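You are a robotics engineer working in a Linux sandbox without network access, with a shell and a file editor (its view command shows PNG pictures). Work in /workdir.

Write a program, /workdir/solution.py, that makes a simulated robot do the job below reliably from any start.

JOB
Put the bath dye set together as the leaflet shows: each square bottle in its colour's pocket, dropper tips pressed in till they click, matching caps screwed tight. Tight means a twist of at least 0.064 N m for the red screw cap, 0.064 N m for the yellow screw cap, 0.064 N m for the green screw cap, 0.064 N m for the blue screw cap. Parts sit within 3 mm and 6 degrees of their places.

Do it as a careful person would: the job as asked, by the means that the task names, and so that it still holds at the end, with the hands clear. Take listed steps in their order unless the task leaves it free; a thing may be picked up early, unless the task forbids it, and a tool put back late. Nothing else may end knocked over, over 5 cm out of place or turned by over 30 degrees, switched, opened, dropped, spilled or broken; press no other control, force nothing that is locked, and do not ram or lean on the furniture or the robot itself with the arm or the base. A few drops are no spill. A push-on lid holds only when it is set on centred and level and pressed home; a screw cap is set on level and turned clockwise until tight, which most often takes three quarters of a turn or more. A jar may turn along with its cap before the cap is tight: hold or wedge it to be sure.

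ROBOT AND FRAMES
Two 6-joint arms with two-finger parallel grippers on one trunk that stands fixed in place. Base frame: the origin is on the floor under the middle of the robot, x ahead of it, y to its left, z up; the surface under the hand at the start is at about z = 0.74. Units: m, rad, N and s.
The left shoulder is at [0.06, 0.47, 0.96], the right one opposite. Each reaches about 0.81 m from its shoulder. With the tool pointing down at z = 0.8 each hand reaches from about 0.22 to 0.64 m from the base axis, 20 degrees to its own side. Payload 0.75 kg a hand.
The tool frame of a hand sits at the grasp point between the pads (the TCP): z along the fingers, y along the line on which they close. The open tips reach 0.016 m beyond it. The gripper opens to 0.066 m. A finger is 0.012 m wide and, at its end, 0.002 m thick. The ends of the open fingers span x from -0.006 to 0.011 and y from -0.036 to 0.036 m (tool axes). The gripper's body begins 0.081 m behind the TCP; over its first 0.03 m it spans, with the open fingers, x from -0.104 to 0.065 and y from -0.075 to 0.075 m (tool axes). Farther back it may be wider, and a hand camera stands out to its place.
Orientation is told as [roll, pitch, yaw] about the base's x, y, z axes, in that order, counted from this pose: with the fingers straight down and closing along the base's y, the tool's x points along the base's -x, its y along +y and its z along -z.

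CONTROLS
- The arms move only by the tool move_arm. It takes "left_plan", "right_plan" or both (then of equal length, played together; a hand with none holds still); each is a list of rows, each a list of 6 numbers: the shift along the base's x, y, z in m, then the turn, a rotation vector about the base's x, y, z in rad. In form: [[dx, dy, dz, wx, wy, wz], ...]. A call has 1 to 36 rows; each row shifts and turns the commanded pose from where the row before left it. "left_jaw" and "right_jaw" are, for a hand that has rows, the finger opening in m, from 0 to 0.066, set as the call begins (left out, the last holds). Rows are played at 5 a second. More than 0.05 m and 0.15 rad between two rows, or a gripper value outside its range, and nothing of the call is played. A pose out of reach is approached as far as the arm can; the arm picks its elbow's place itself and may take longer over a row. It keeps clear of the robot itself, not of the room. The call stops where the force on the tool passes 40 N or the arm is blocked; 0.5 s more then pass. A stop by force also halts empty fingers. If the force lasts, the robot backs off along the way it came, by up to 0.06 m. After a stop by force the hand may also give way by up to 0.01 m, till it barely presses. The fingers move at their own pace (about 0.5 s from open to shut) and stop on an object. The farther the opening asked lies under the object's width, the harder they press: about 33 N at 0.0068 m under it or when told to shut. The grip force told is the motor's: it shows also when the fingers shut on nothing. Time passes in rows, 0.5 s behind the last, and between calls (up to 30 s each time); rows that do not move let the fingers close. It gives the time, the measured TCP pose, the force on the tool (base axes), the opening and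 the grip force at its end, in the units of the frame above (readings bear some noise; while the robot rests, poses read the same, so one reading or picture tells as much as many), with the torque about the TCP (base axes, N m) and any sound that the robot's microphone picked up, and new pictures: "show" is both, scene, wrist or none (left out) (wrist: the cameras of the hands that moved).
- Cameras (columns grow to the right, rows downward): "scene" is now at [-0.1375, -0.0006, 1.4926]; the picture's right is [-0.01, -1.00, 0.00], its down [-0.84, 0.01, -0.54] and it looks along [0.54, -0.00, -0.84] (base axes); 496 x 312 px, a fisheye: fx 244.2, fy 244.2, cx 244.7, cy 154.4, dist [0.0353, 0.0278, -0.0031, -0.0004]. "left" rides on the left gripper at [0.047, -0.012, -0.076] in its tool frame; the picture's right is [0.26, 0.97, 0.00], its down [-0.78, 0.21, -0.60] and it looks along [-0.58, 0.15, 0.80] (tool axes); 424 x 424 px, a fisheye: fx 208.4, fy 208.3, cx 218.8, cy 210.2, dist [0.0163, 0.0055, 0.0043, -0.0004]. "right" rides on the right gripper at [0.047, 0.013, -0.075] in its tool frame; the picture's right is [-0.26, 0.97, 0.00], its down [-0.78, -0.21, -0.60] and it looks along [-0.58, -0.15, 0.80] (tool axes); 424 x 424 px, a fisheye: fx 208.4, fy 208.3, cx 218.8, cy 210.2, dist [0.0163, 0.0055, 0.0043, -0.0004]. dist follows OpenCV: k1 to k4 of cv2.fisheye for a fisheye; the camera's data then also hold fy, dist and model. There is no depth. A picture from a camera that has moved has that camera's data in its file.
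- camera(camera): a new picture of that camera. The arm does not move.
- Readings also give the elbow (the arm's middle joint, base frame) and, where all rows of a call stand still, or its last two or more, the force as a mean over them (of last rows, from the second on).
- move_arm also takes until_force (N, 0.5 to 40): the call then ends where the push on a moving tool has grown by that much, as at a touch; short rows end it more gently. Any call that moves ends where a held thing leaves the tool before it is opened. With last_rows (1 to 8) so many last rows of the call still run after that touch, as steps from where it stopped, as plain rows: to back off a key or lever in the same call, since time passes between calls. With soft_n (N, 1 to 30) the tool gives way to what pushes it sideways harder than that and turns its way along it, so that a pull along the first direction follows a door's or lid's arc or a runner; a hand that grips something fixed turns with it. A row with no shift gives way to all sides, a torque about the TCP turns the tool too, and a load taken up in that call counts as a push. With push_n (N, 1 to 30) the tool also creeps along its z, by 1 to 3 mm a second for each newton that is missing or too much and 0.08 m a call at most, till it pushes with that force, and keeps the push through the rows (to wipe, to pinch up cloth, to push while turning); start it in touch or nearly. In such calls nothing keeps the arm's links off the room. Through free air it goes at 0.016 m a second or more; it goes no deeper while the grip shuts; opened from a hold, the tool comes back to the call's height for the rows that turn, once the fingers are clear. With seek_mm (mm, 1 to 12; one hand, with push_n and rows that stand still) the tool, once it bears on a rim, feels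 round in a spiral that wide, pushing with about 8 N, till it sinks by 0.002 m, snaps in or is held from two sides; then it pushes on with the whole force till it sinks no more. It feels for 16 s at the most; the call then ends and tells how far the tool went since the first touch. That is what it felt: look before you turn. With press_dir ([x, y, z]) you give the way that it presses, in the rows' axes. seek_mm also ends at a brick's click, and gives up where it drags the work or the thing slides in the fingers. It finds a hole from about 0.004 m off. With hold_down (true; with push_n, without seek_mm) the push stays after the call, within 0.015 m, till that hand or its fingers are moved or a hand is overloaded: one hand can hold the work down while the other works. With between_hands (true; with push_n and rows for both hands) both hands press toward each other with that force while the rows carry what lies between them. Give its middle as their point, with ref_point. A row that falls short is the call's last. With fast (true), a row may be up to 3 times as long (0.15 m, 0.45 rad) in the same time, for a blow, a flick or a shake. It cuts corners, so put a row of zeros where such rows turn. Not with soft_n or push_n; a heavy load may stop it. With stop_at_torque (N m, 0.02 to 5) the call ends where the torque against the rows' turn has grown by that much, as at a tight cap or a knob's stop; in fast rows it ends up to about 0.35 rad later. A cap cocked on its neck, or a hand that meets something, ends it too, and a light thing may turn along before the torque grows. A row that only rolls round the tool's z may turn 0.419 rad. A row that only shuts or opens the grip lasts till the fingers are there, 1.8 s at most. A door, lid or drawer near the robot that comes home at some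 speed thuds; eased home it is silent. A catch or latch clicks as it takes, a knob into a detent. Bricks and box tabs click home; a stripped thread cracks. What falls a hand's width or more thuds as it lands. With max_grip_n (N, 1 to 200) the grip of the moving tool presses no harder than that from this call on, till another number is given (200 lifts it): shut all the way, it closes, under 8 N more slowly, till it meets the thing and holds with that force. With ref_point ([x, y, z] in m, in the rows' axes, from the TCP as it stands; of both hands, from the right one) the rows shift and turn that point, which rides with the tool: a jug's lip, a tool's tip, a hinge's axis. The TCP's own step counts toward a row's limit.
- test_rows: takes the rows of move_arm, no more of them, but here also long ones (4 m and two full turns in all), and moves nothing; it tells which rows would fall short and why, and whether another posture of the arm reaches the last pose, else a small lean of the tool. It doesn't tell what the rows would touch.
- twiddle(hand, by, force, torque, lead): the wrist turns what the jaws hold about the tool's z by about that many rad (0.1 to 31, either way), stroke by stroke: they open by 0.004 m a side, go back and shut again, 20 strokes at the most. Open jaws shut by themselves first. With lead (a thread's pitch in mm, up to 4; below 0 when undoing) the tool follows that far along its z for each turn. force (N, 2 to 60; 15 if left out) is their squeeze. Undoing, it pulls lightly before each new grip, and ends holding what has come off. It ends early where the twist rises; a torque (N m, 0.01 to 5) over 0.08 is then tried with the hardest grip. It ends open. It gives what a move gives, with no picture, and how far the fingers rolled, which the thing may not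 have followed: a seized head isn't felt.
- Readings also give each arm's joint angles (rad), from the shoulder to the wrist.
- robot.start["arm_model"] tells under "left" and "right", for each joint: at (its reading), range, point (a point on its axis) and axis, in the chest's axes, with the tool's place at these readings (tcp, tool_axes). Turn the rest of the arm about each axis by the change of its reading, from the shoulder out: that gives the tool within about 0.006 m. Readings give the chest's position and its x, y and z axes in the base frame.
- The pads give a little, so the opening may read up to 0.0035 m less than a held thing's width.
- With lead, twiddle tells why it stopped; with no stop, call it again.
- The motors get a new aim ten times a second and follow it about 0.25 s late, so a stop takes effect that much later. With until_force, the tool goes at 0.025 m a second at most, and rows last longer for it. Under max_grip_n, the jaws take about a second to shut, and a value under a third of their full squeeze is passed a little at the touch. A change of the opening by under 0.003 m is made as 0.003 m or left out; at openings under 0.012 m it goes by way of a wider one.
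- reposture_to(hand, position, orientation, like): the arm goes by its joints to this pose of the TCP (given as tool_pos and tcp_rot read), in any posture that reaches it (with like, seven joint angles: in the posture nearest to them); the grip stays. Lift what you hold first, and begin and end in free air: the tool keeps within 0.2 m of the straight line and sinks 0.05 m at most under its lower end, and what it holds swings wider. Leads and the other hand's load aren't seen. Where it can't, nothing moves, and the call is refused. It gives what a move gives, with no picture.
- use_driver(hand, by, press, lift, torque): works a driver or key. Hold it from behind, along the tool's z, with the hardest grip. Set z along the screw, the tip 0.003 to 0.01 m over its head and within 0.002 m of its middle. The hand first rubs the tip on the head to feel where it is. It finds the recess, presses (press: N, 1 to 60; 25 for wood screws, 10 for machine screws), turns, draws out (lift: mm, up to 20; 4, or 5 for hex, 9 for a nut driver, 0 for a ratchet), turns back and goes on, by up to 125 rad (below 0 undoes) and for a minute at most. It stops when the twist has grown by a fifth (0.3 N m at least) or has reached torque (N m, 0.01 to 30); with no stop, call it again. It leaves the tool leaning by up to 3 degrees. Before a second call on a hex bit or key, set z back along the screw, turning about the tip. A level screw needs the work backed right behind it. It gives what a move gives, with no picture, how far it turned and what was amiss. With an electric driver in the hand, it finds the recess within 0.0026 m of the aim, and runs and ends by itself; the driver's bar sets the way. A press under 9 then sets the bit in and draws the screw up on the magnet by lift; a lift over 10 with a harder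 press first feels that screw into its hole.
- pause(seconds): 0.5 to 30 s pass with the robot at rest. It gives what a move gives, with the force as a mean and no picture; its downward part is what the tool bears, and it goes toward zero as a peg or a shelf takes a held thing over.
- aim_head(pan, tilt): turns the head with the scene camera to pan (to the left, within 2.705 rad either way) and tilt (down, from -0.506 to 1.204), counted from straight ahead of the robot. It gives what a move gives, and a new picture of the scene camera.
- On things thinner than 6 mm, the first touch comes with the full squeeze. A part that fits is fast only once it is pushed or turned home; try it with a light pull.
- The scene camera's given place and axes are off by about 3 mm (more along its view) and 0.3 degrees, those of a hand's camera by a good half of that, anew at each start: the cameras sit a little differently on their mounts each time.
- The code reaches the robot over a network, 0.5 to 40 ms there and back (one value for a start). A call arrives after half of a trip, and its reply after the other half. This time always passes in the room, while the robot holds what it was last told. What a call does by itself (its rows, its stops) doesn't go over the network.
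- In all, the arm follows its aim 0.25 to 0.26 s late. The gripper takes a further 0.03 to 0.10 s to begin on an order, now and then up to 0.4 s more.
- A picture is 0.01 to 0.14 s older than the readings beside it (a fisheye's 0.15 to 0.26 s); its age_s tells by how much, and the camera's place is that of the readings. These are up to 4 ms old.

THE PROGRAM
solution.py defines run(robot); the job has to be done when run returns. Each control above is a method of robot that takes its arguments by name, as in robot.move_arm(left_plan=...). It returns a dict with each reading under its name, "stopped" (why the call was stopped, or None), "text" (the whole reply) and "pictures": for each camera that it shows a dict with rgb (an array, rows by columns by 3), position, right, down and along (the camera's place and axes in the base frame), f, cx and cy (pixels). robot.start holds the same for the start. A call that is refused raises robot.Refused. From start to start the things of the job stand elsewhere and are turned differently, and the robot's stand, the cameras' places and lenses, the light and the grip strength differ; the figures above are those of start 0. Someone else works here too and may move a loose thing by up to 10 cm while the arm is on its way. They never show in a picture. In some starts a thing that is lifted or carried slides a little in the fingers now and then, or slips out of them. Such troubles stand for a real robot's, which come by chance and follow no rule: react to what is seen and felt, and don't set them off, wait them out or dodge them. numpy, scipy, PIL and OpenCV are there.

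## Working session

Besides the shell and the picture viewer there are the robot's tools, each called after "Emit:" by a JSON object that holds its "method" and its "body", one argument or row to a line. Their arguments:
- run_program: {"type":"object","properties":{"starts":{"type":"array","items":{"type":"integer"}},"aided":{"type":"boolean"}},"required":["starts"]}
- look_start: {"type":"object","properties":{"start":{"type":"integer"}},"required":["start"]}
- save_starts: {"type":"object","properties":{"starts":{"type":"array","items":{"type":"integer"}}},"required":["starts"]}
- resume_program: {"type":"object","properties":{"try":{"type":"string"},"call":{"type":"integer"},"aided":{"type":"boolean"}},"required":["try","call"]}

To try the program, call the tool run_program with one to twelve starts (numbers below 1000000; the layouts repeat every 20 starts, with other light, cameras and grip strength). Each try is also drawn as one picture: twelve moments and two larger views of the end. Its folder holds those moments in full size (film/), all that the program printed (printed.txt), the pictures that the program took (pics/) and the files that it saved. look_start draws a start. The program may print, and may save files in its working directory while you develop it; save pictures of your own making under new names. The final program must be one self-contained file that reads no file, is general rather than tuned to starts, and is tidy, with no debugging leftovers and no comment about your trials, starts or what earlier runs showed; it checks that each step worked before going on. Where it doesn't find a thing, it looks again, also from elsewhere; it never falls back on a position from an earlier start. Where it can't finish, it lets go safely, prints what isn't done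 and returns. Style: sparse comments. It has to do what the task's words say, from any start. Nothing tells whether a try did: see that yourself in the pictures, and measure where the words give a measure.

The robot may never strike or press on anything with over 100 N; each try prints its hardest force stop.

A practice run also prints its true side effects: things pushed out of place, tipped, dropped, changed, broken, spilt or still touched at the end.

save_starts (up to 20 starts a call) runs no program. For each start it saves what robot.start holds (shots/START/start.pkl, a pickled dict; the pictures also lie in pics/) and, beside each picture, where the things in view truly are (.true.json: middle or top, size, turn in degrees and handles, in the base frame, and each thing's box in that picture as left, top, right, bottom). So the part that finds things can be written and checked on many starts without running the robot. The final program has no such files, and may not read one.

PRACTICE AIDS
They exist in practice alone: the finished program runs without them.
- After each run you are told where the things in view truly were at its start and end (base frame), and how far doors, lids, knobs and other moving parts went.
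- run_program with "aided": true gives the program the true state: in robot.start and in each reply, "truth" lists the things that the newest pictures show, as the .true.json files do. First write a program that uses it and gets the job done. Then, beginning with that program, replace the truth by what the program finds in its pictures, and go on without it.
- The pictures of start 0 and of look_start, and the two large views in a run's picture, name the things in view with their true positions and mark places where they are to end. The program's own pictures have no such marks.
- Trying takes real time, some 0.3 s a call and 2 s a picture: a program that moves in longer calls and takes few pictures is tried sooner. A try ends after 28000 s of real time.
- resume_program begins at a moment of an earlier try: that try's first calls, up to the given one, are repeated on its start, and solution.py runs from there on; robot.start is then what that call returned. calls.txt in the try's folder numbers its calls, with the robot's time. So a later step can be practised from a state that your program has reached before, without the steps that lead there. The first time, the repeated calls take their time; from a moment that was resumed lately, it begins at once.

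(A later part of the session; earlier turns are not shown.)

View /workdir/view/f.png

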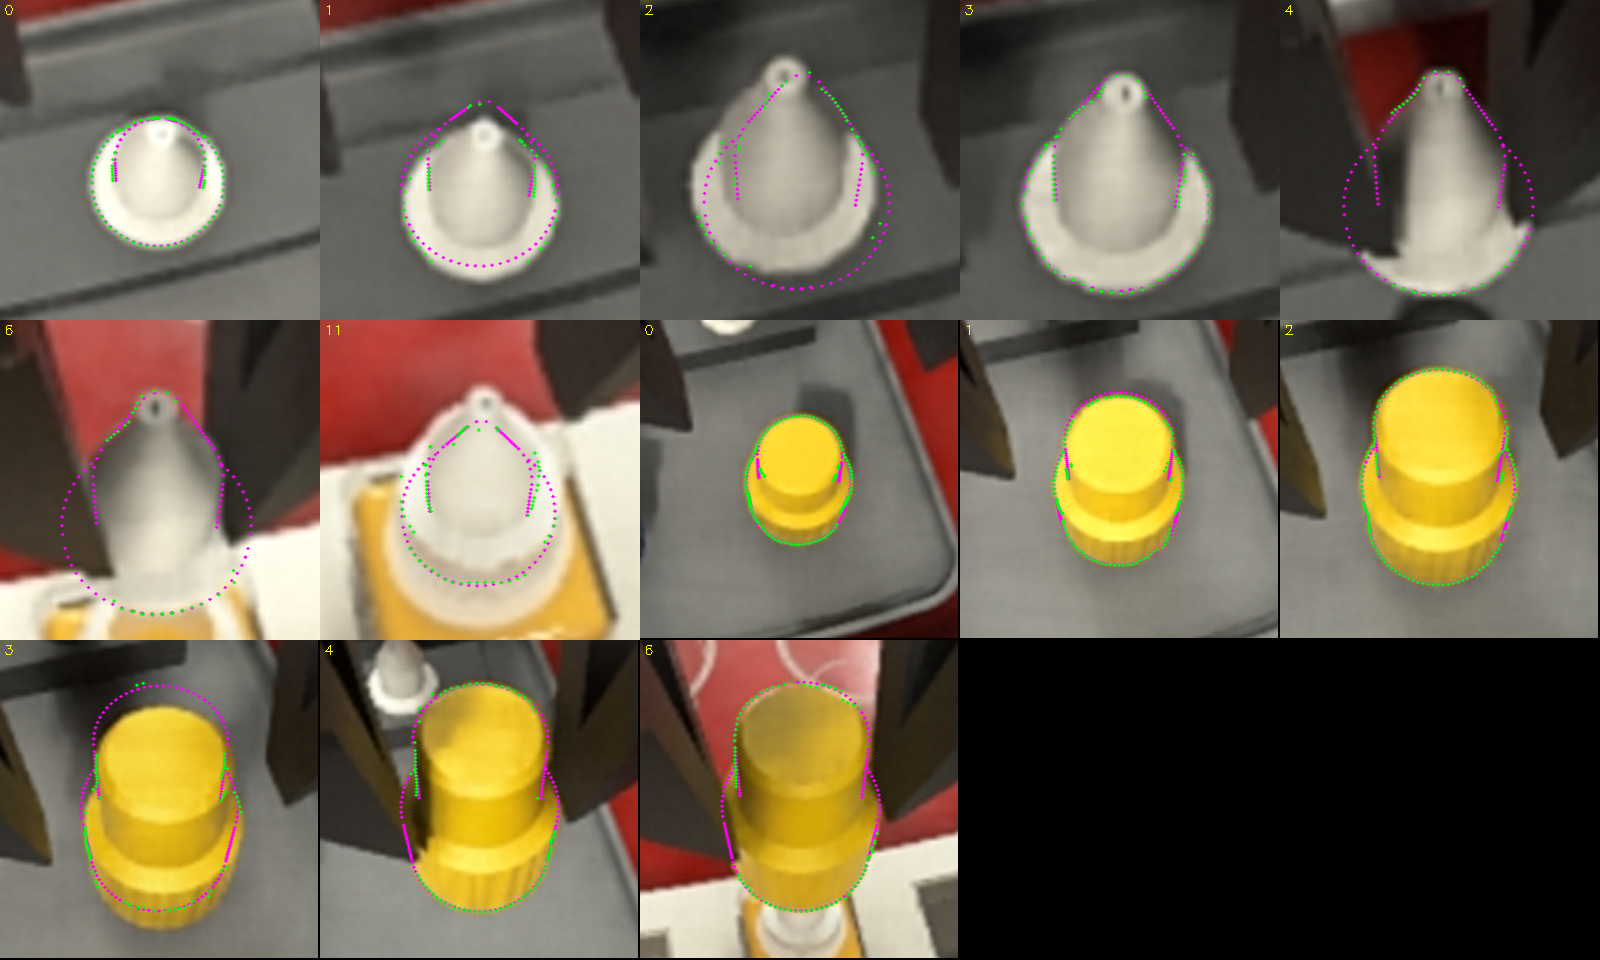

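```bash
cd /workdir && ls -la . src tools && wc -l src/* && cat src/a_geom.py src/b_edges.py
```

```text
.:
total 72
drwxr-xr-x 10 agent agent  4096 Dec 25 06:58 .
drwxr-xr-x 22 root  root   4096 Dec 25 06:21 ..
drwxr-xr-x  2 agent agent  4096 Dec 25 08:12 __pycache__
drwxr-xr-x  2 agent agent  4096 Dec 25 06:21 pics
drwxr-xr-x 18 agent agent  4096 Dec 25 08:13 runs
drwxr-xr-x 22 agent agent  4096 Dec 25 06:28 shots
-rw-r--r--  1 agent agent 32023 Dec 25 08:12 solution.py
drwxr-xr-x  2 agent agent  4096 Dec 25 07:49 src
drwxr-xr-x  3 agent agent  4096 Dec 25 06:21 start0
drwxr-xr-x  2 agent agent  4096 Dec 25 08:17 tools
drwxr-xr-x  2 agent agent  4096 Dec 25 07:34 view

src:
total 44
drwxr-xr-x  2 agent agent 4096 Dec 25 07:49 .
drwxr-xr-x 10 agent agent 4096 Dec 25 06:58 ..
-rw-r--r--  1 agent agent 3736 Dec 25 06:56 a_geom.py
-rw-r--r--  1 agent agent 5399 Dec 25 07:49 b_edges.py
-rw-r--r--  1 agent agent 1797 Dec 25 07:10 c_fingers.py
-rw-r--r--  1 agent agent 2622 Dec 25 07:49 c_round.py
-rw-r--r--  1 agent agent 2343 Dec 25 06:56 c_stand.py
-rw-r--r--  1 agent agent 9433 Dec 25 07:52 d_arm.py

tools:
total 168
drwxr-xr-x  2 agent agent 4096 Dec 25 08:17 .
drwxr-xr-x 10 agent agent 4096 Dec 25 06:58 ..
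-rw-r--r--  1 agent agent  794 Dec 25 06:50 a1.py
-rw-r--r--  1 agent agent 1056 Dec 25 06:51 a2.py
-rw-r--r--  1 agent agent 2945 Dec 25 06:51 a3.py
-rw-r--r--  1 agent agent 1307 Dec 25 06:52 a4.py
-rw-r--r--  1 agent agent 1281 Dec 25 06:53 a5.py
-rw-r--r--  1 agent agent 1692 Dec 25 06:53 a6.py
-rw-r--r--  1 agent agent 1597 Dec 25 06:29 base.py
-rw-r--r--  1 agent agent 2593 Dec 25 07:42 dev.py
-rw-r--r--  1 agent agent 1104 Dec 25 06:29 e1.py
-rw-r--r--  1 agent agent 1408 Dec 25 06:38 e2.py
-rw-r--r--  1 agent agent 1708 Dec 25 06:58 e3.py
-rw-r--r--  1 agent agent 1794 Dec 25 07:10 e4.py
-rw-r--r--  1 agent agent  884 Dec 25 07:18 e5.py
-rw-r--r--  1 agent agent 1058 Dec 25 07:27 e6.py
-rw-r--r--  1 agent agent 2638 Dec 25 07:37 e7.py
-rw-r--r--  1 agent agent  401 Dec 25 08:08 e8.py
-rw-r--r--  1 agent agent 1089 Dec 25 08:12 e9.py
-rw-r--r--  1 agent agent  659 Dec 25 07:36 k1.py
-rw-r--r--  1 agent agent  335 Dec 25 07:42 k2.py
-rw-r--r--  1 agent agent  785 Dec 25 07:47 k3.py
-rw-r--r--  1 agent agent  707 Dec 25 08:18 k4.py
-rw-r--r--  1 agent agent  792 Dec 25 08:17 k5.py
-rw-r--r--  1 agent agent 1070 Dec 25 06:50 kin.py
-rw-r--r--  1 agent agent  600 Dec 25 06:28 lay.py
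-rwxr-xr-x  1 agent agent  110 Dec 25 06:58 mk.sh
-rw-r--r--  1 agent agent  659 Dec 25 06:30 mont.py
-rw-r--r--  1 agent agent 1160 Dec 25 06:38 reach.py
-rw-r--r--  1 agent agent  713 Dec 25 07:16 sv.py
-rw-r--r--  1 agent agent  529 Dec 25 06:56 t1.py
-rw-r--r--  1 agent agent  622 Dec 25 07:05 t2.py
-rw-r--r--  1 agent agent  553 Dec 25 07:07 t3.py
-rw-r--r--  1 agent agent 1660 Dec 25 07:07 t4.py
-rw-r--r--  1 agent agent 2478 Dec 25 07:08 t5.py
-rw-r--r--  1 agent agent  465 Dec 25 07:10 t6.py
-rw-r--r--  1 agent agent 2798 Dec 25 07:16 t7.py
-rw-r--r--  1 agent agent  577 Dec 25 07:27 t8.py
-rw-r--r--  1 agent agent  714 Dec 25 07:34 t9.py
-rw-r--r--  1 agent agent 2668 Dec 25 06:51 vis.py
-rw-r--r--  1 agent agent 5604 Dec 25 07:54 xlib.py
  117 src/a_geom.py
  120 src/b_edges.py
   32 src/c_fingers.py
   47 src/c_round.py
   56 src/c_stand.py
  223 src/d_arm.py
  595 total
"""Assembles the bath dye set: bottles into their pockets, dropper tips pressed in, caps screwed on."""
import cv2
import numpy as np
from scipy.spatial.transform import Rotation

UP = np.array([0.0, 0.0, 1.0])
DOWNWARD = np.diag([-1.0, 1.0, -1.0])
TABLE = 0.74


def turn(w):
    return cv2.Rodrigues(np.asarray(w, float))[0]


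def turn_of(R):
    return Rotation.from_matrix(R).as_rotvec()


def yawed(angle):
    return turn([0.0, 0.0, angle])


def yaw_of(R):
    return float(np.arctan2(R[1, 0], R[0, 0]))


def wrap(angle, period=2 * np.pi):
    return (angle + period / 2) % period - period / 2


def norm(v):
    return float(np.linalg.norm(v))


def unit(v):
    return v / (np.linalg.norm(v, axis=-1, keepdims=True) + 1e-12)


class Pose:
    def __init__(self, p, R=None):
        self.p = np.array(p, float)
        self.R = np.eye(3) if R is None else np.array(R, float)

    def __call__(self, points):
        return np.asarray(points, float) @ self.R.T + self.p

    def __matmul__(self, other):
        return Pose(self(other.p), self.R @ other.R)

    def inv(self):
        return Pose(-self.R.T @ self.p, self.R.T)

    def moved(self, shift, spin=(0, 0, 0)):
        return Pose(self.p + shift, turn(spin) @ self.R)

    def to(self, other):
        return np.r_[other.p - self.p, turn_of(other.R @ self.R.T)]

    def raised(self, height):
        return Pose(self.p + height * UP, self.R)


def squared_up(M):
    u, _, v = np.linalg.svd(np.asarray(M, float))
    return u @ v


class View:
    """A fisheye picture and the pose of its camera."""

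    def __init__(self, picture):
        self.rgb = np.asarray(picture["rgb"], np.float32)
        self.f = np.array([picture["f"], picture.get("fy", picture["f"])])
        self.centre = np.array([picture["cx"], picture["cy"]])
        self.k = np.asarray(picture.get("dist", np.zeros(4)), float)
        axes = np.array([picture["right"], picture["down"], picture["along"]]).T
        self.cam = Pose(picture["position"], squared_up(axes))
        self.free = np.ones(self.rgb.shape[:2], np.float32)
        self.tool = None

    def bend(self, t):
        s = t * t
        return t * (1 + s * (self.k[0] + s * (self.k[1] + s * (self.k[2] + s * self.k[3]))))

    def project(self, points):
        c = (np.asarray(points) - self.cam.p) @ self.cam.R
        r = np.hypot(c[..., 0], c[..., 1]) + 1e-12
        angle = np.minimum(np.arctan2(r, c[..., 2]), 1.6)
        return c[..., :2] * (self.bend(angle) / r)[..., None] * self.f + self.centre

    def rays(self, pixels):
        m = (np.asarray(pixels, float) - self.centre) / self.f
        d = np.hypot(m[..., 0], m[..., 1]) + 1e-12
        grid = np.linspace(0, 1.6, 400)
        t = np.interp(d, self.bend(grid), grid)
        return np.concatenate([m * (np.sin(t) / d)[..., None], np.cos(t)[..., None]], -1) @ self.cam.R.T

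    def on_level(self, pixels, z):
        r = self.rays(pixels)
        return self.cam.p + r * ((z - self.cam.p[2]) / r[..., 2])[..., None]

    def read(self, pixels, image=None):
        q = np.asarray(pixels, np.float32)
        image = self.rgb if image is None else image
        grid = q.reshape(1, -1, 2) if q.ndim != 3 else q
        out = cv2.remap(image, grid[..., 0], grid[..., 1], cv2.INTER_LINEAR)
        return out.reshape(q.shape[:-1] + image.shape[2:])

    def sample(self, points, image=None):
        return self.read(self.project(points), image)


def level_grid(centre, half, step, yaw=0.0):
    """World points of a horizontal raster; columns run along the yawed x, rows along the yawed y."""
    x, y = np.meshgrid(*[np.arange(-round(h / step), round(h / step) + 1) * step for h in half])
    return Pose(centre, yawed(yaw))(np.stack([x, y, 0 * x], -1))


class Edges:
    """Samples on a thing's edges: point, tangent, outward normal, and the colour step expected outward."""

    def __init__(self, point, tangent, normal, step, group=0):
        self.point, self.tangent, self.normal = point, tangent, normal
        self.step = np.broadcast_to(np.asarray(step, float), point.shape).copy()
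        self.group = np.broadcast_to(group, len(point)).copy()

    def fields(self):
        return self.point, self.tangent, self.normal, self.step, self.group

    def __add__(self, other):
        return Edges(*[np.concatenate(pair) for pair in zip(self.fields(), other.fields())])

    def __getitem__(self, keep):
        return Edges(*[f[keep] for f in self.fields()])

    def __len__(self):
        return len(self.point)


def joined(parts):
    return sum(parts[1:], parts[0])


def line(a, b, normal, step, group=0, spacing=0.003):
    a, b = np.array(a, float), np.array(b, float)
    t = np.linspace(0, 1, max(2, int(norm(b - a) / spacing) + 1))[:, None]
    ones = np.ones_like(t)
    return Edges(a + t * (b - a), ones * unit(b - a), ones * np.array(normal, float), step, group)


def rectangle(centre, size, step, group=0, spacing=0.003, trim=0.003):
    sides = []
    for axis in (0, 1):
        along = np.eye(3)[1 - axis] * (size[1 - axis] / 2 - trim)
        for normal in (np.eye(3)[axis], -np.eye(3)[axis]):
            middle = np.array(centre) + normal * size[axis] / 2
            sides.append(line(middle - along, middle + along, normal, step, group, spacing))
    return joined(sides)


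def circle(radius, z, step, group=0, count=48):
    a = np.arange(count) * 2 * np.pi / count
    normal = np.stack([np.cos(a), np.sin(a), 0 * a], 1)
    return Edges(normal * radius + z * UP, np.cross(UP, normal), normal, step, group)


def find_edges(view, edges, pose, reach):
    """Looks across each projected sample for the expected step; gives its pixel, direction and strength."""
    at = view.project(pose(edges.point))
    along = unit(view.project(pose(edges.point + 1e-4 * edges.tangent)) - at)
    across = along[:, ::-1] * [-1, 1]
    outward = view.project(pose(edges.point + 1e-4 * edges.normal)) - at
    across *= np.sign((outward * across).sum(1))[:, None]
    s = np.arange(-reach - 1, reach + 1.01, 0.5)
    track = at[:, None] + across[:, None] * s[:, None]
    profile = sum(view.read(track + k * along[:, None]) for k in (-1, 0, 1)) / 3
    change = (profile[:, 3:] - profile[:, :-3]) / 1.5
    slope = (change * edges.step[:, None]).sum(2)
    unsigned = ~edges.step.any(1)
    slope[unsigned] = np.linalg.norm(change[unsigned], axis=2) / np.sqrt(3)
    s = (s[3:] + s[:-3]) / 2
    k = np.argmax((slope * np.exp(-0.5 * (s / (reach + 0.5)) ** 2))[:, 1:-1], 1) + 1
    i = np.arange(len(at))
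    a, b, c = slope[i, k - 1], slope[i, k], slope[i, k + 1]
    offset = s[k] + 0.25 * np.clip((a - c) / np.minimum(a - 2 * b + c, -1e-6), -2, 2)
    found = at + across * offset[:, None]
    seen = np.minimum(view.read(at, view.free), view.read(found, view.free)) > 0.9
    return found, across, np.where((b >= a) & (b >= c), b, 0) * seen, seen


def information(sigma):
    return np.diag(1 / np.asarray(sigma, float) ** 2)


def loosened(info, sigma):
    return np.linalg.inv(np.linalg.inv(info + 1e-3 * np.eye(6)) + np.diag(np.asarray(sigma, float) ** 2))


class Fit:
    """A pose found in a picture; info is what that picture tells of it, known includes the prior."""

    def __init__(self, pose, info, known, hits, seen):
        self.pose, self.info, self.known, self.hits, self.seen = pose, info, known, hits, seen
        self.share = hits / max(seen, 1)


def fit_edges(view, model, prior, known, reaches=(6, 4, 3, 2, 2), floor=5.0, start=None):
    """Refines a pose so that the edges of model(eye), eye being the camera in the thing's frame, meet the picture's.

    known is the prior's information on shifts along, then turns about, the thing's own axes.
    Each group of edges may lie a little outward or inward, as blur and glare make it.
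    """
    pose, bias = start or prior, np.zeros(4)
    weight = np.diag(np.r_[np.zeros(6), np.full(4, 1 / 0.25 ** 2)])
    weight[:6, :6] = known
    for reach in reaches:
        edges = model(pose.inv()(view.cam.p))
        found, across, strength, seen = find_edges(view, edges, pose, reach)
        use = strength > floor
        if use.sum() < 6:
            return Fit(prior, np.zeros((6, 6)), known, 0, int(seen.sum()))
        point, found, across = edges.point[use], found[use], across[use]
        groups = np.eye(4)[edges.group[use]]
        scale = max(0.45, reach / 4)
        for _ in range(3):
            def miss(x):
                return ((view.project((pose @ Pose(x[:3], turn(x[3:])))(point)) - found) * across).sum(1)
            r = miss(np.zeros(6))
            J = np.column_stack([(miss(1e-5 * e) - r) / 1e-5 for e in np.eye(6)] + [groups])
            r = r + groups @ bias
            w = 1 / (1 + (r / scale) ** 2) ** 2 / (2 * scale) ** 2
            away = prior.inv() @ pose
            H = J.T @ (J * w[:, None]) + weight
            x = -np.linalg.solve(H, J.T @ (w * r) + weight @ np.r_[away.p, turn_of(away.R), bias])
            pose, bias = pose @ Pose(x[:3], turn(x[3:6])), bias + x[6:]
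    total = np.linalg.inv(np.linalg.inv(H)[:6, :6])
    return Fit(pose, total - known, total, int((np.abs(r) < 0.8).sum()), int(seen.sum()))
```

```bash
cd /workdir && cat src/c_fingers.py src/c_round.py src/c_stand.py
```

```text
FINGER_END = 0.016
FINGER_SECTIONS = np.array([  # z, x from, x to, y from, y to, in mm from the middle of the pad's plane
    [17, -2.5, 9.5, -0.7, 3.2], [-35, -21, 19.5, 3.5, 25], [-43, -23, 26, 4, 29], [-56, -29, 29, 2, 29], [-74, -29, 24, 2, 26]])


def finger_edges(gap):
    """The outlines of both fingers, in the tool's frame."""
    parts = []
    for side in (-1, 1):
        for a, b, normal in (((-2.6, 0.33, 12.7), (-22.6, 5.8, -43.4), (0, -1, 0)),
                             ((0.4, 0.0, 16.0), (6.2, 0.0, 16.0), (0, -1, 0)),
                             ((9.0, 3.76, 12.5), (17.1, 20.7, -27.5), (1, 0.3, 0))):
            a, b = (np.array([a, b]) / 1000 + [0, gap / 2, 0]) * [1, side, 1]
            parts.append(line(a, b, np.array(normal) * [1, side, 1], (0.7, 0.15, 0.15), spacing=0.002))
    return joined(parts)


def past_fingers(view):
    """A mask of the pixels that show the room rather than the gripper or the lens's dark rim."""
    rows, cols = np.indices(view.rgb.shape[:2])
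    free = ((np.hypot(cols - view.centre[0], rows - view.centre[1]) < 1.1 * view.f[0]) & (rows < 0.86 * len(rows))).astype(np.uint8)
    levels = np.linspace(FINGER_SECTIONS[0, 0], FINGER_SECTIONS[-1, 0], 19)
    x0, x1, y0, y1 = [np.interp(-levels, -FINGER_SECTIONS[:, 0], c) for c in FINGER_SECTIONS[:, 1:].T]
    for side in (-1, 1):
        rings = np.stack([np.stack([x0 + t * (x1 - x0), side * (y + 500 * view.gap), levels], -1)
                          for t in (0, 0.33, 0.67, 1) for y in (y0, y1)], 1) / 1000
        pixels = np.round(view.project(view.tool(rings))).astype(np.int32)
        for pair in zip(pixels, pixels[1:]):
            cv2.fillConvexPoly(free, cv2.convexHull(np.concatenate(pair)), 0)
    return cv2.erode(free, np.ones((3, 3), np.uint8)).astype(np.float32)


class Turned:
    """A solid of revolution, given by its profile: (radius, height) in mm, from the bottom up."""

    def __init__(self, profile):
        self.profile = np.array(profile, float) / 1000
        r, z = self.profile.T
        self.normals = unit(np.stack([np.diff(z), -np.diff(r)], 1))

    def radius(self, z):
        r, heights = self.profile.T
        return np.interp(z, heights + 1e-7 * np.arange(len(r)), r, left=-1, right=-1)

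    def hides(self, points, eye):
        track = points[:, None] + unit(eye - points)[:, None] * np.arange(0.0008, 0.06, 0.0008)[:, None]
        return (np.hypot(track[..., 0], track[..., 1]) < self.radius(track[..., 2]) - 0.00005).any(1)

    def outline(self, eye, step=(0, 0, 0), spacing=0.001, group=0):
        """Its silhouette, including the places where it stands out against itself."""
        away, bearing = np.hypot(*eye[:2]), np.arctan2(eye[1], eye[0])
        parts = []
        for i, (r, z) in enumerate(self.profile[1:-1]):
            below, above = self.normals[i], self.normals[i + 1]
            if below[0] * above[1] - below[1] * above[0] > 0:
                ring = circle(r, z, step, group, max(8, int(2 * np.pi * r / spacing)))
                sight = eye - ring.point
                facing = np.stack([(sight * ring.normal).sum(1), sight[:, 2]], 1) @ np.array([below, above]).T > 0
                ring.normal = ring.normal * (below + above)[0] + UP * (below + above)[1]
                parts.append(ring[facing[:, 0] != facing[:, 1]])
        for a, b, (nr, nz) in zip(self.profile, self.profile[1:], self.normals):
            cosine = (nr * a[0] + nz * (a[1] - eye[2])) / (nr * away + 1e-12)
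            if abs(cosine) < 0.98 and norm(b - a) > 2 * spacing:
                for angle in bearing + np.array([1, -1]) * np.arccos(cosine):
                    out = np.array([np.cos(angle), np.sin(angle), 0])
                    ends = [out * r + z * UP for r, z in (a + (b - a) * t for t in (0.08, 0.92))]
                    parts.append(line(*ends, out * nr + nz * UP, step, group, spacing))
        edges = joined(parts)
        return edges[~self.hides(edges.point, eye)]

    def ring(self, eye, radius, z, step=(0, 0, 0), group=1, spacing=0.001):
        edges = circle(radius / 1000, z / 1000, step, group, max(8, int(2 * np.pi * radius / 1000 / spacing)))
        return edges[~self.hides(edges.point, eye)]


TIP = Turned([(0, -10), (5.5, -10), (6.5, -8), (6.5, 0), (9.6, 0), (9.6, 1.2), (6.1, 1.2), (6.1, 10.7), (1.9, 21.9), (0, 21.9)])
CAP = Turned([(0, 0), (13.9, 0), (13.9, 18.5), (10.4, 22), (10.0, 39.5), (8.7, 41), (0, 41)])

COLOURS = ("red", "yellow", "green", "blue")
STAND_TOP = TABLE + 0.034
POCKET_PITCH = 0.062
POCKET_Y = 0.0075
LABEL_Y = -0.0277
LABEL_RGB = ((235, 70, 80), (240, 230, 90), (70, 195, 105), (60, 105, 215))
LABEL_STEP = ((0, 0.5, 0.5), (0, 0, 1), (1, 0, 0), (1, 0, 0))
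GREY = np.full(3, 1 / 3)


def pocket_centre(k):
    return np.array([(k - 1.5) * POCKET_PITCH, POCKET_Y, 0.0])


def stand_edges():
    parts = [rectangle((0, 0, -0.0005), (0.2594, 0.0837), (0, -0.5, -0.5), 0)]
    for k in range(4):
        parts.append(rectangle(pocket_centre(k) - 0.001 * UP, (0.0354, 0.0354), GREY, 1))
        parts.append(rectangle(((k - 1.5) * POCKET_PITCH, LABEL_Y, 0.0003), (0.0457, 0.0198), LABEL_STEP[k], 2))
    return joined(parts)


def stand_template(step):
    g = level_grid((0, 0, 0), (0.13, 0.042), step / 3)
    image = np.full(g.shape, 235, np.float32)
    for k in range(4):
        dx = np.abs(g[..., 0] - (k - 1.5) * POCKET_PITCH)
        image[(dx < 0.0177) & (np.abs(g[..., 1] - POCKET_Y) < 0.0177)] = 125
        image[(dx < 0.023) & (np.abs(g[..., 1] - LABEL_Y) < 0.01)] = LABEL_RGB[k]
    size = (2 * round(0.13 / step) + 1, 2 * round(0.042 / step) + 1)
    return cv2.GaussianBlur(cv2.resize(image, size, interpolation=cv2.INTER_AREA), (0, 0), 0.8)


def tints(rgb):
    """Brightness and two colour differences, little affected by the light's strength."""
    r, g, b = np.moveaxis(np.log(rgb + 25), -1, 0)
    return np.stack([0.7 * np.log(rgb.min(-1) + 25), r - g, 0.5 * (r + g) - b], -1).astype(np.float32)


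def match_stand(view, centre, half, yaws, step=0.003):
    """The best match of the stand's top within a square about centre: (score, pose)."""
    template = tints(stand_template(step))
    best = (-1.0, None)
    for yaw in yaws:
        grid = level_grid((*centre[:2], STAND_TOP), (half + 0.13, half + 0.042), step, yaw)
        image = tints(cv2.GaussianBlur(view.sample(grid), (0, 0), 0.6))
        free = view.sample(grid, view.free) > 0.5
        if free.sum() < template.size / 6:
            continue
        image[~free] = image[free].mean(0)
        _, score, _, (col, row) = cv2.minMaxLoc(cv2.matchTemplate(image, template, cv2.TM_CCOEFF_NORMED))
        if score > best[0]:
            best = (score, Pose(grid[row + template.shape[0] // 2, col + template.shape[1] // 2], yawed(yaw)))
    return best
```

```bash
cd /workdir && cat src/d_arm.py
```

```text
JOINTS = [0, 1, 3, 4, 5, 6]
OPEN = 0.066
STILL = [0.0] * 6


class Chain:
    """Kinematics of one arm, from the robot's arm model."""

    def __init__(self, model, chest):
        self.rest = np.array(model["at"])[JOINTS]
        self.limits = np.array(model["range"])[JOINTS]
        self.points = chest(np.array(model["point"])[JOINTS])
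        self.axes = unit(np.array(model["axis"])[JOINTS] @ chest.R.T)
        self.tool = chest @ Pose(model["tcp"], squared_up(np.array(model["tool_axes"]).T))
        self.shoulder = self.points[1]

    def solve(self, q):
        link, axes, points = Pose((0, 0, 0)), [], []
        for axis, point, angle in zip(self.axes, self.points, q - self.rest):
            axes.append(link.R @ axis)
            points.append(link(point))
            R = turn(axis * angle)
            link = link @ Pose(point - R @ point, R)
        tool = link @ self.tool
        return tool, np.vstack([np.cross(axes, tool.p - np.array(points)).T, np.array(axes).T])

    def forward(self, q):
        return self.solve(q)[0]

    def inverse(self, pose, q):
        q = np.array(q, float)
        for _ in range(40):
            tool, J = self.solve(q)
            miss = tool.to(pose)
            if np.abs(miss).max() < 1e-6:
                break
            step = np.linalg.solve(J.T @ J + 1e-7 * np.eye(6), J.T @ miss)
            q += step * min(1.0, 0.25 / np.abs(step).max())
            q[2] = max(q[2], 0.26)
        return q


class Arm:
    """One arm, commanded in true poses: it allows for the joints' offsets and for their friction.

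    A moving joint rests at aim + sag - play * direction; sag and play are learnt from each move.
    """

    def __init__(self, robot, side):
        self.robot, self.side = robot, side
        self.sign = 1 if side == "left" else -1
        start = robot.start
        chest = Pose(start["chest position"], squared_up(np.array(start["chest axes"]).T))
        self.chain = Chain(start["arm_model"][side], chest)
        self.offsets = np.zeros(6)
        self.slack = np.column_stack([[0, 0.023, 0.007, 0, -0.001, 0], [0.003, 0.018, 0.007, 0.0035, 0.004, 0.003]])
        self.slack_cov = np.array([np.diag([(0.4 * play) ** 2, (0.25 * play) ** 2]) for play in self.slack[:, 1]])
        self.take(start)
        self.aim, self.aim_q = self.read_pose, self.q.copy()
        self.mount = self.read_pose.inv() @ View(start["pictures"][side]).cam

    def take(self, reply):
        self.reply = reply
        R = Rotation.from_euler("xyz", reply[self.side + "_tcp_rot"]).as_matrix() @ DOWNWARD
        self.read_pose = Pose(reply[self.side + "_tool_pos"], R)
        self.q = self.chain.inverse(self.read_pose, np.array(reply[self.side + "_joint angles"])[JOINTS])
        self.gap = reply[self.side + "_finger_gap"]
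        self.force = np.array(reply[self.side + "_force"])

    @property
    def pose(self):
        return self.chain.forward(self.q + self.offsets)

    def joints_for(self, pose, near=None):
        return self.chain.inverse(pose, (self.q if near is None else near) + self.offsets) - self.offsets

    def distance(self, point):
        return norm((point - self.chain.shoulder)[:2])

    def learn(self, before, direction):
        travel = np.abs(self.q - before).max()
        for j in range(6):
            self.slack_cov[j, 0, 0] += 0.001 ** 2 + (0.03 * travel) ** 2
            if direction[j]:
                h = np.array([1.0, -direction[j]])
                spread = self.slack_cov[j] @ h
                gain = spread / (h @ spread + 0.0015 ** 2 + (0.03 * travel) ** 2)
                self.slack[j] += gain * (self.q[j] - self.aim_q[j] - h @ self.slack[j])
                self.slack_cov[j] -= np.outer(gain, spread)

    def send(self, aims, jaw=None, still=0, **options):
        """Plays the joint aims as rows, split where they are too long for one."""
        rows = []
        for q in aims:
            aim = self.chain.forward(q)
            step = self.aim.to(aim)
            count = int(max(norm(step[:3]) / 0.048, norm(step[3:]) / 0.145)) + 1
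            rows += [(step / count).tolist()] * count
            self.aim, self.aim_q = aim, q
        rows = (rows + [STILL] * still) or [STILL]
        if jaw is not None:
            options[self.side + "_jaw"] = float(np.clip(jaw, 0, OPEN))
        show = options.pop("show", None)
        for i in range(0, len(rows), 36):
            if show and i + 36 >= len(rows):
                options["show"] = show
            self.take(self.robot.move_arm(**{self.side + "_plan": rows[i:i + 36]}, **options))
            if self.reply["stopped"] or "out of reach" in self.reply["text"]:
                self.lose_aim()
                return False
        return True

    def resync(self, pose):
        """Goes to pose by the joints, after which the commanded pose is known exactly."""
        q = self.joints_for(pose)
        aim = self.chain.forward(q)
        angles = Rotation.from_matrix(aim.R @ DOWNWARD).as_euler("xyz")
        self.take(self.robot.reposture_to(hand=self.side, position=aim.p.tolist(), orientation=angles.tolist(), like=np.insert(q, 2, 0).tolist()))
        self.aim, self.aim_q = aim, q

    def lose_aim(self):
        self.aim, self.aim_q = self.read_pose, self.q.copy()
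        self.slack[:, 0] = 0
        self.slack_cov[:, 0, 0] = 0.015 ** 2

    def follow(self, poses, learn=True, **options):
        sag, play = self.slack.T
        q, aim, aims, direction = self.q, self.aim_q, [], np.zeros(6)
        for pose in poses:
            goal = self.joints_for(pose, q)
            moving = np.abs(goal - q) > 0.0006
            direction = np.where(moving, np.sign(goal - q), direction)
            taut = np.where(moving, q - sag + play * direction, aim)
            if not aims and np.abs(taut - aim).max() > 0.01 and np.abs(goal - q).max() > 0.01:
                aims.append(taut)
            aim = np.where(moving, goal - sag + play * direction, aim)
            q = np.where(moving, goal, q)
            aims.append(aim)
        before = self.q
        done = self.send(aims, **options)
        if done and learn:
            self.learn(before, direction)
        return done

    def move(self, *goals, step=0.03, **options):
        """Goes along straight lines through the goals, by at most step a row."""
        poses, here = [], self.pose
        for goal in goals:
            way = here.to(goal)
            count = int(max(norm(way[:3]) / step, norm(way[3:]) / 0.13)) + 1
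            poses += [here.moved(way[:3] * i / count, way[3:] * i / count) for i in range(1, count + 1)]
            here = goal
        return self.follow(poses, **options)

    def relax(self, **options):
        """Takes the push off the tool and leaves it where it is."""
        return self.send([self.q - self.slack[:, 0]], **options)

    def settle(self, goal, within=0.0006, tries=6, **options):
        for _ in range(tries):
            miss = self.pose.to(goal)
            if norm(miss[:2]) < within and abs(miss[2]) < 2 * within and norm(miss[3:]) < 0.012:
                return True
            if not self.move(goal, step=0.006, **options):
                return False
        return False

    def look(self):
        reply = self.robot.camera(camera=self.side)
        view = View(reply["pictures"][self.side])
        view.q, view.gap = self.q.copy(), self.gap
        self.place(view)
        view.free = past_fingers(view)
        return view

    def place(self, view):
        view.tool = self.chain.forward(view.q + self.offsets)
        view.cam = view.tool @ self.mount
        return view

    def fit_mount(self, view):
        """Refines the camera's place on the gripper from the outlines of the open fingers."""
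        view.free, free = np.ones_like(view.free), view.free
        edges = finger_edges(view.gap)
        fit = fit_edges(view, lambda _: edges, view.tool, information([0.003] * 3 + [0.002] * 3), (8, 6, 4, 3, 2, 2))
        if fit.share > 0.5:
            self.mount = fit.pose.inv() @ view.cam
        self.place(view)
        view.free = past_fingers(view)
        return fit

    def calibrate(self, sightings, stand, spread=(0.006, 0.006, 0.002, 0.012)):
        """Finds the joint offsets that make all sightings of the level stand agree; gives the stand's pose."""
        spread = np.r_[0.015, 0.015, 0.015, 0.06, 0.06, 0.06, spread]
        whiten = [np.linalg.cholesky(np.linalg.inv(np.linalg.inv(info + np.eye(6)) + np.diag([3e-4] * 3 + [4e-3] * 3) ** 2)).T
                  for _, _, info in sightings]

        def unpack(x):
            return x[:6], stand.moved(x[6:9], x[9] * UP)

        def miss(x):
            offsets, place = unpack(x)
            out = [x / spread]
            for (view, seen, _), w in zip(sightings, whiten):
                d = place.inv() @ self.chain.forward(view.q + offsets) @ self.mount @ seen
                out.append(w @ np.r_[d.p, turn_of(d.R)])
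            return np.concatenate(out)

        x = np.zeros(10)
        for _ in range(4):
            r = miss(x)
            J = np.column_stack([(miss(x + 1e-6 * e) - r) / 1e-6 for e in np.eye(10)])
            x -= np.linalg.lstsq(J, r, rcond=None)[0]
        self.offsets, place = unpack(x)
        self.residual = miss(x)[10:].reshape(-1, 6)
        return place


def hand(point, yaw=0.0):
    """The tool at point with its fingers straight down."""
    return Pose(point, yawed(yaw) @ DOWNWARD)
```

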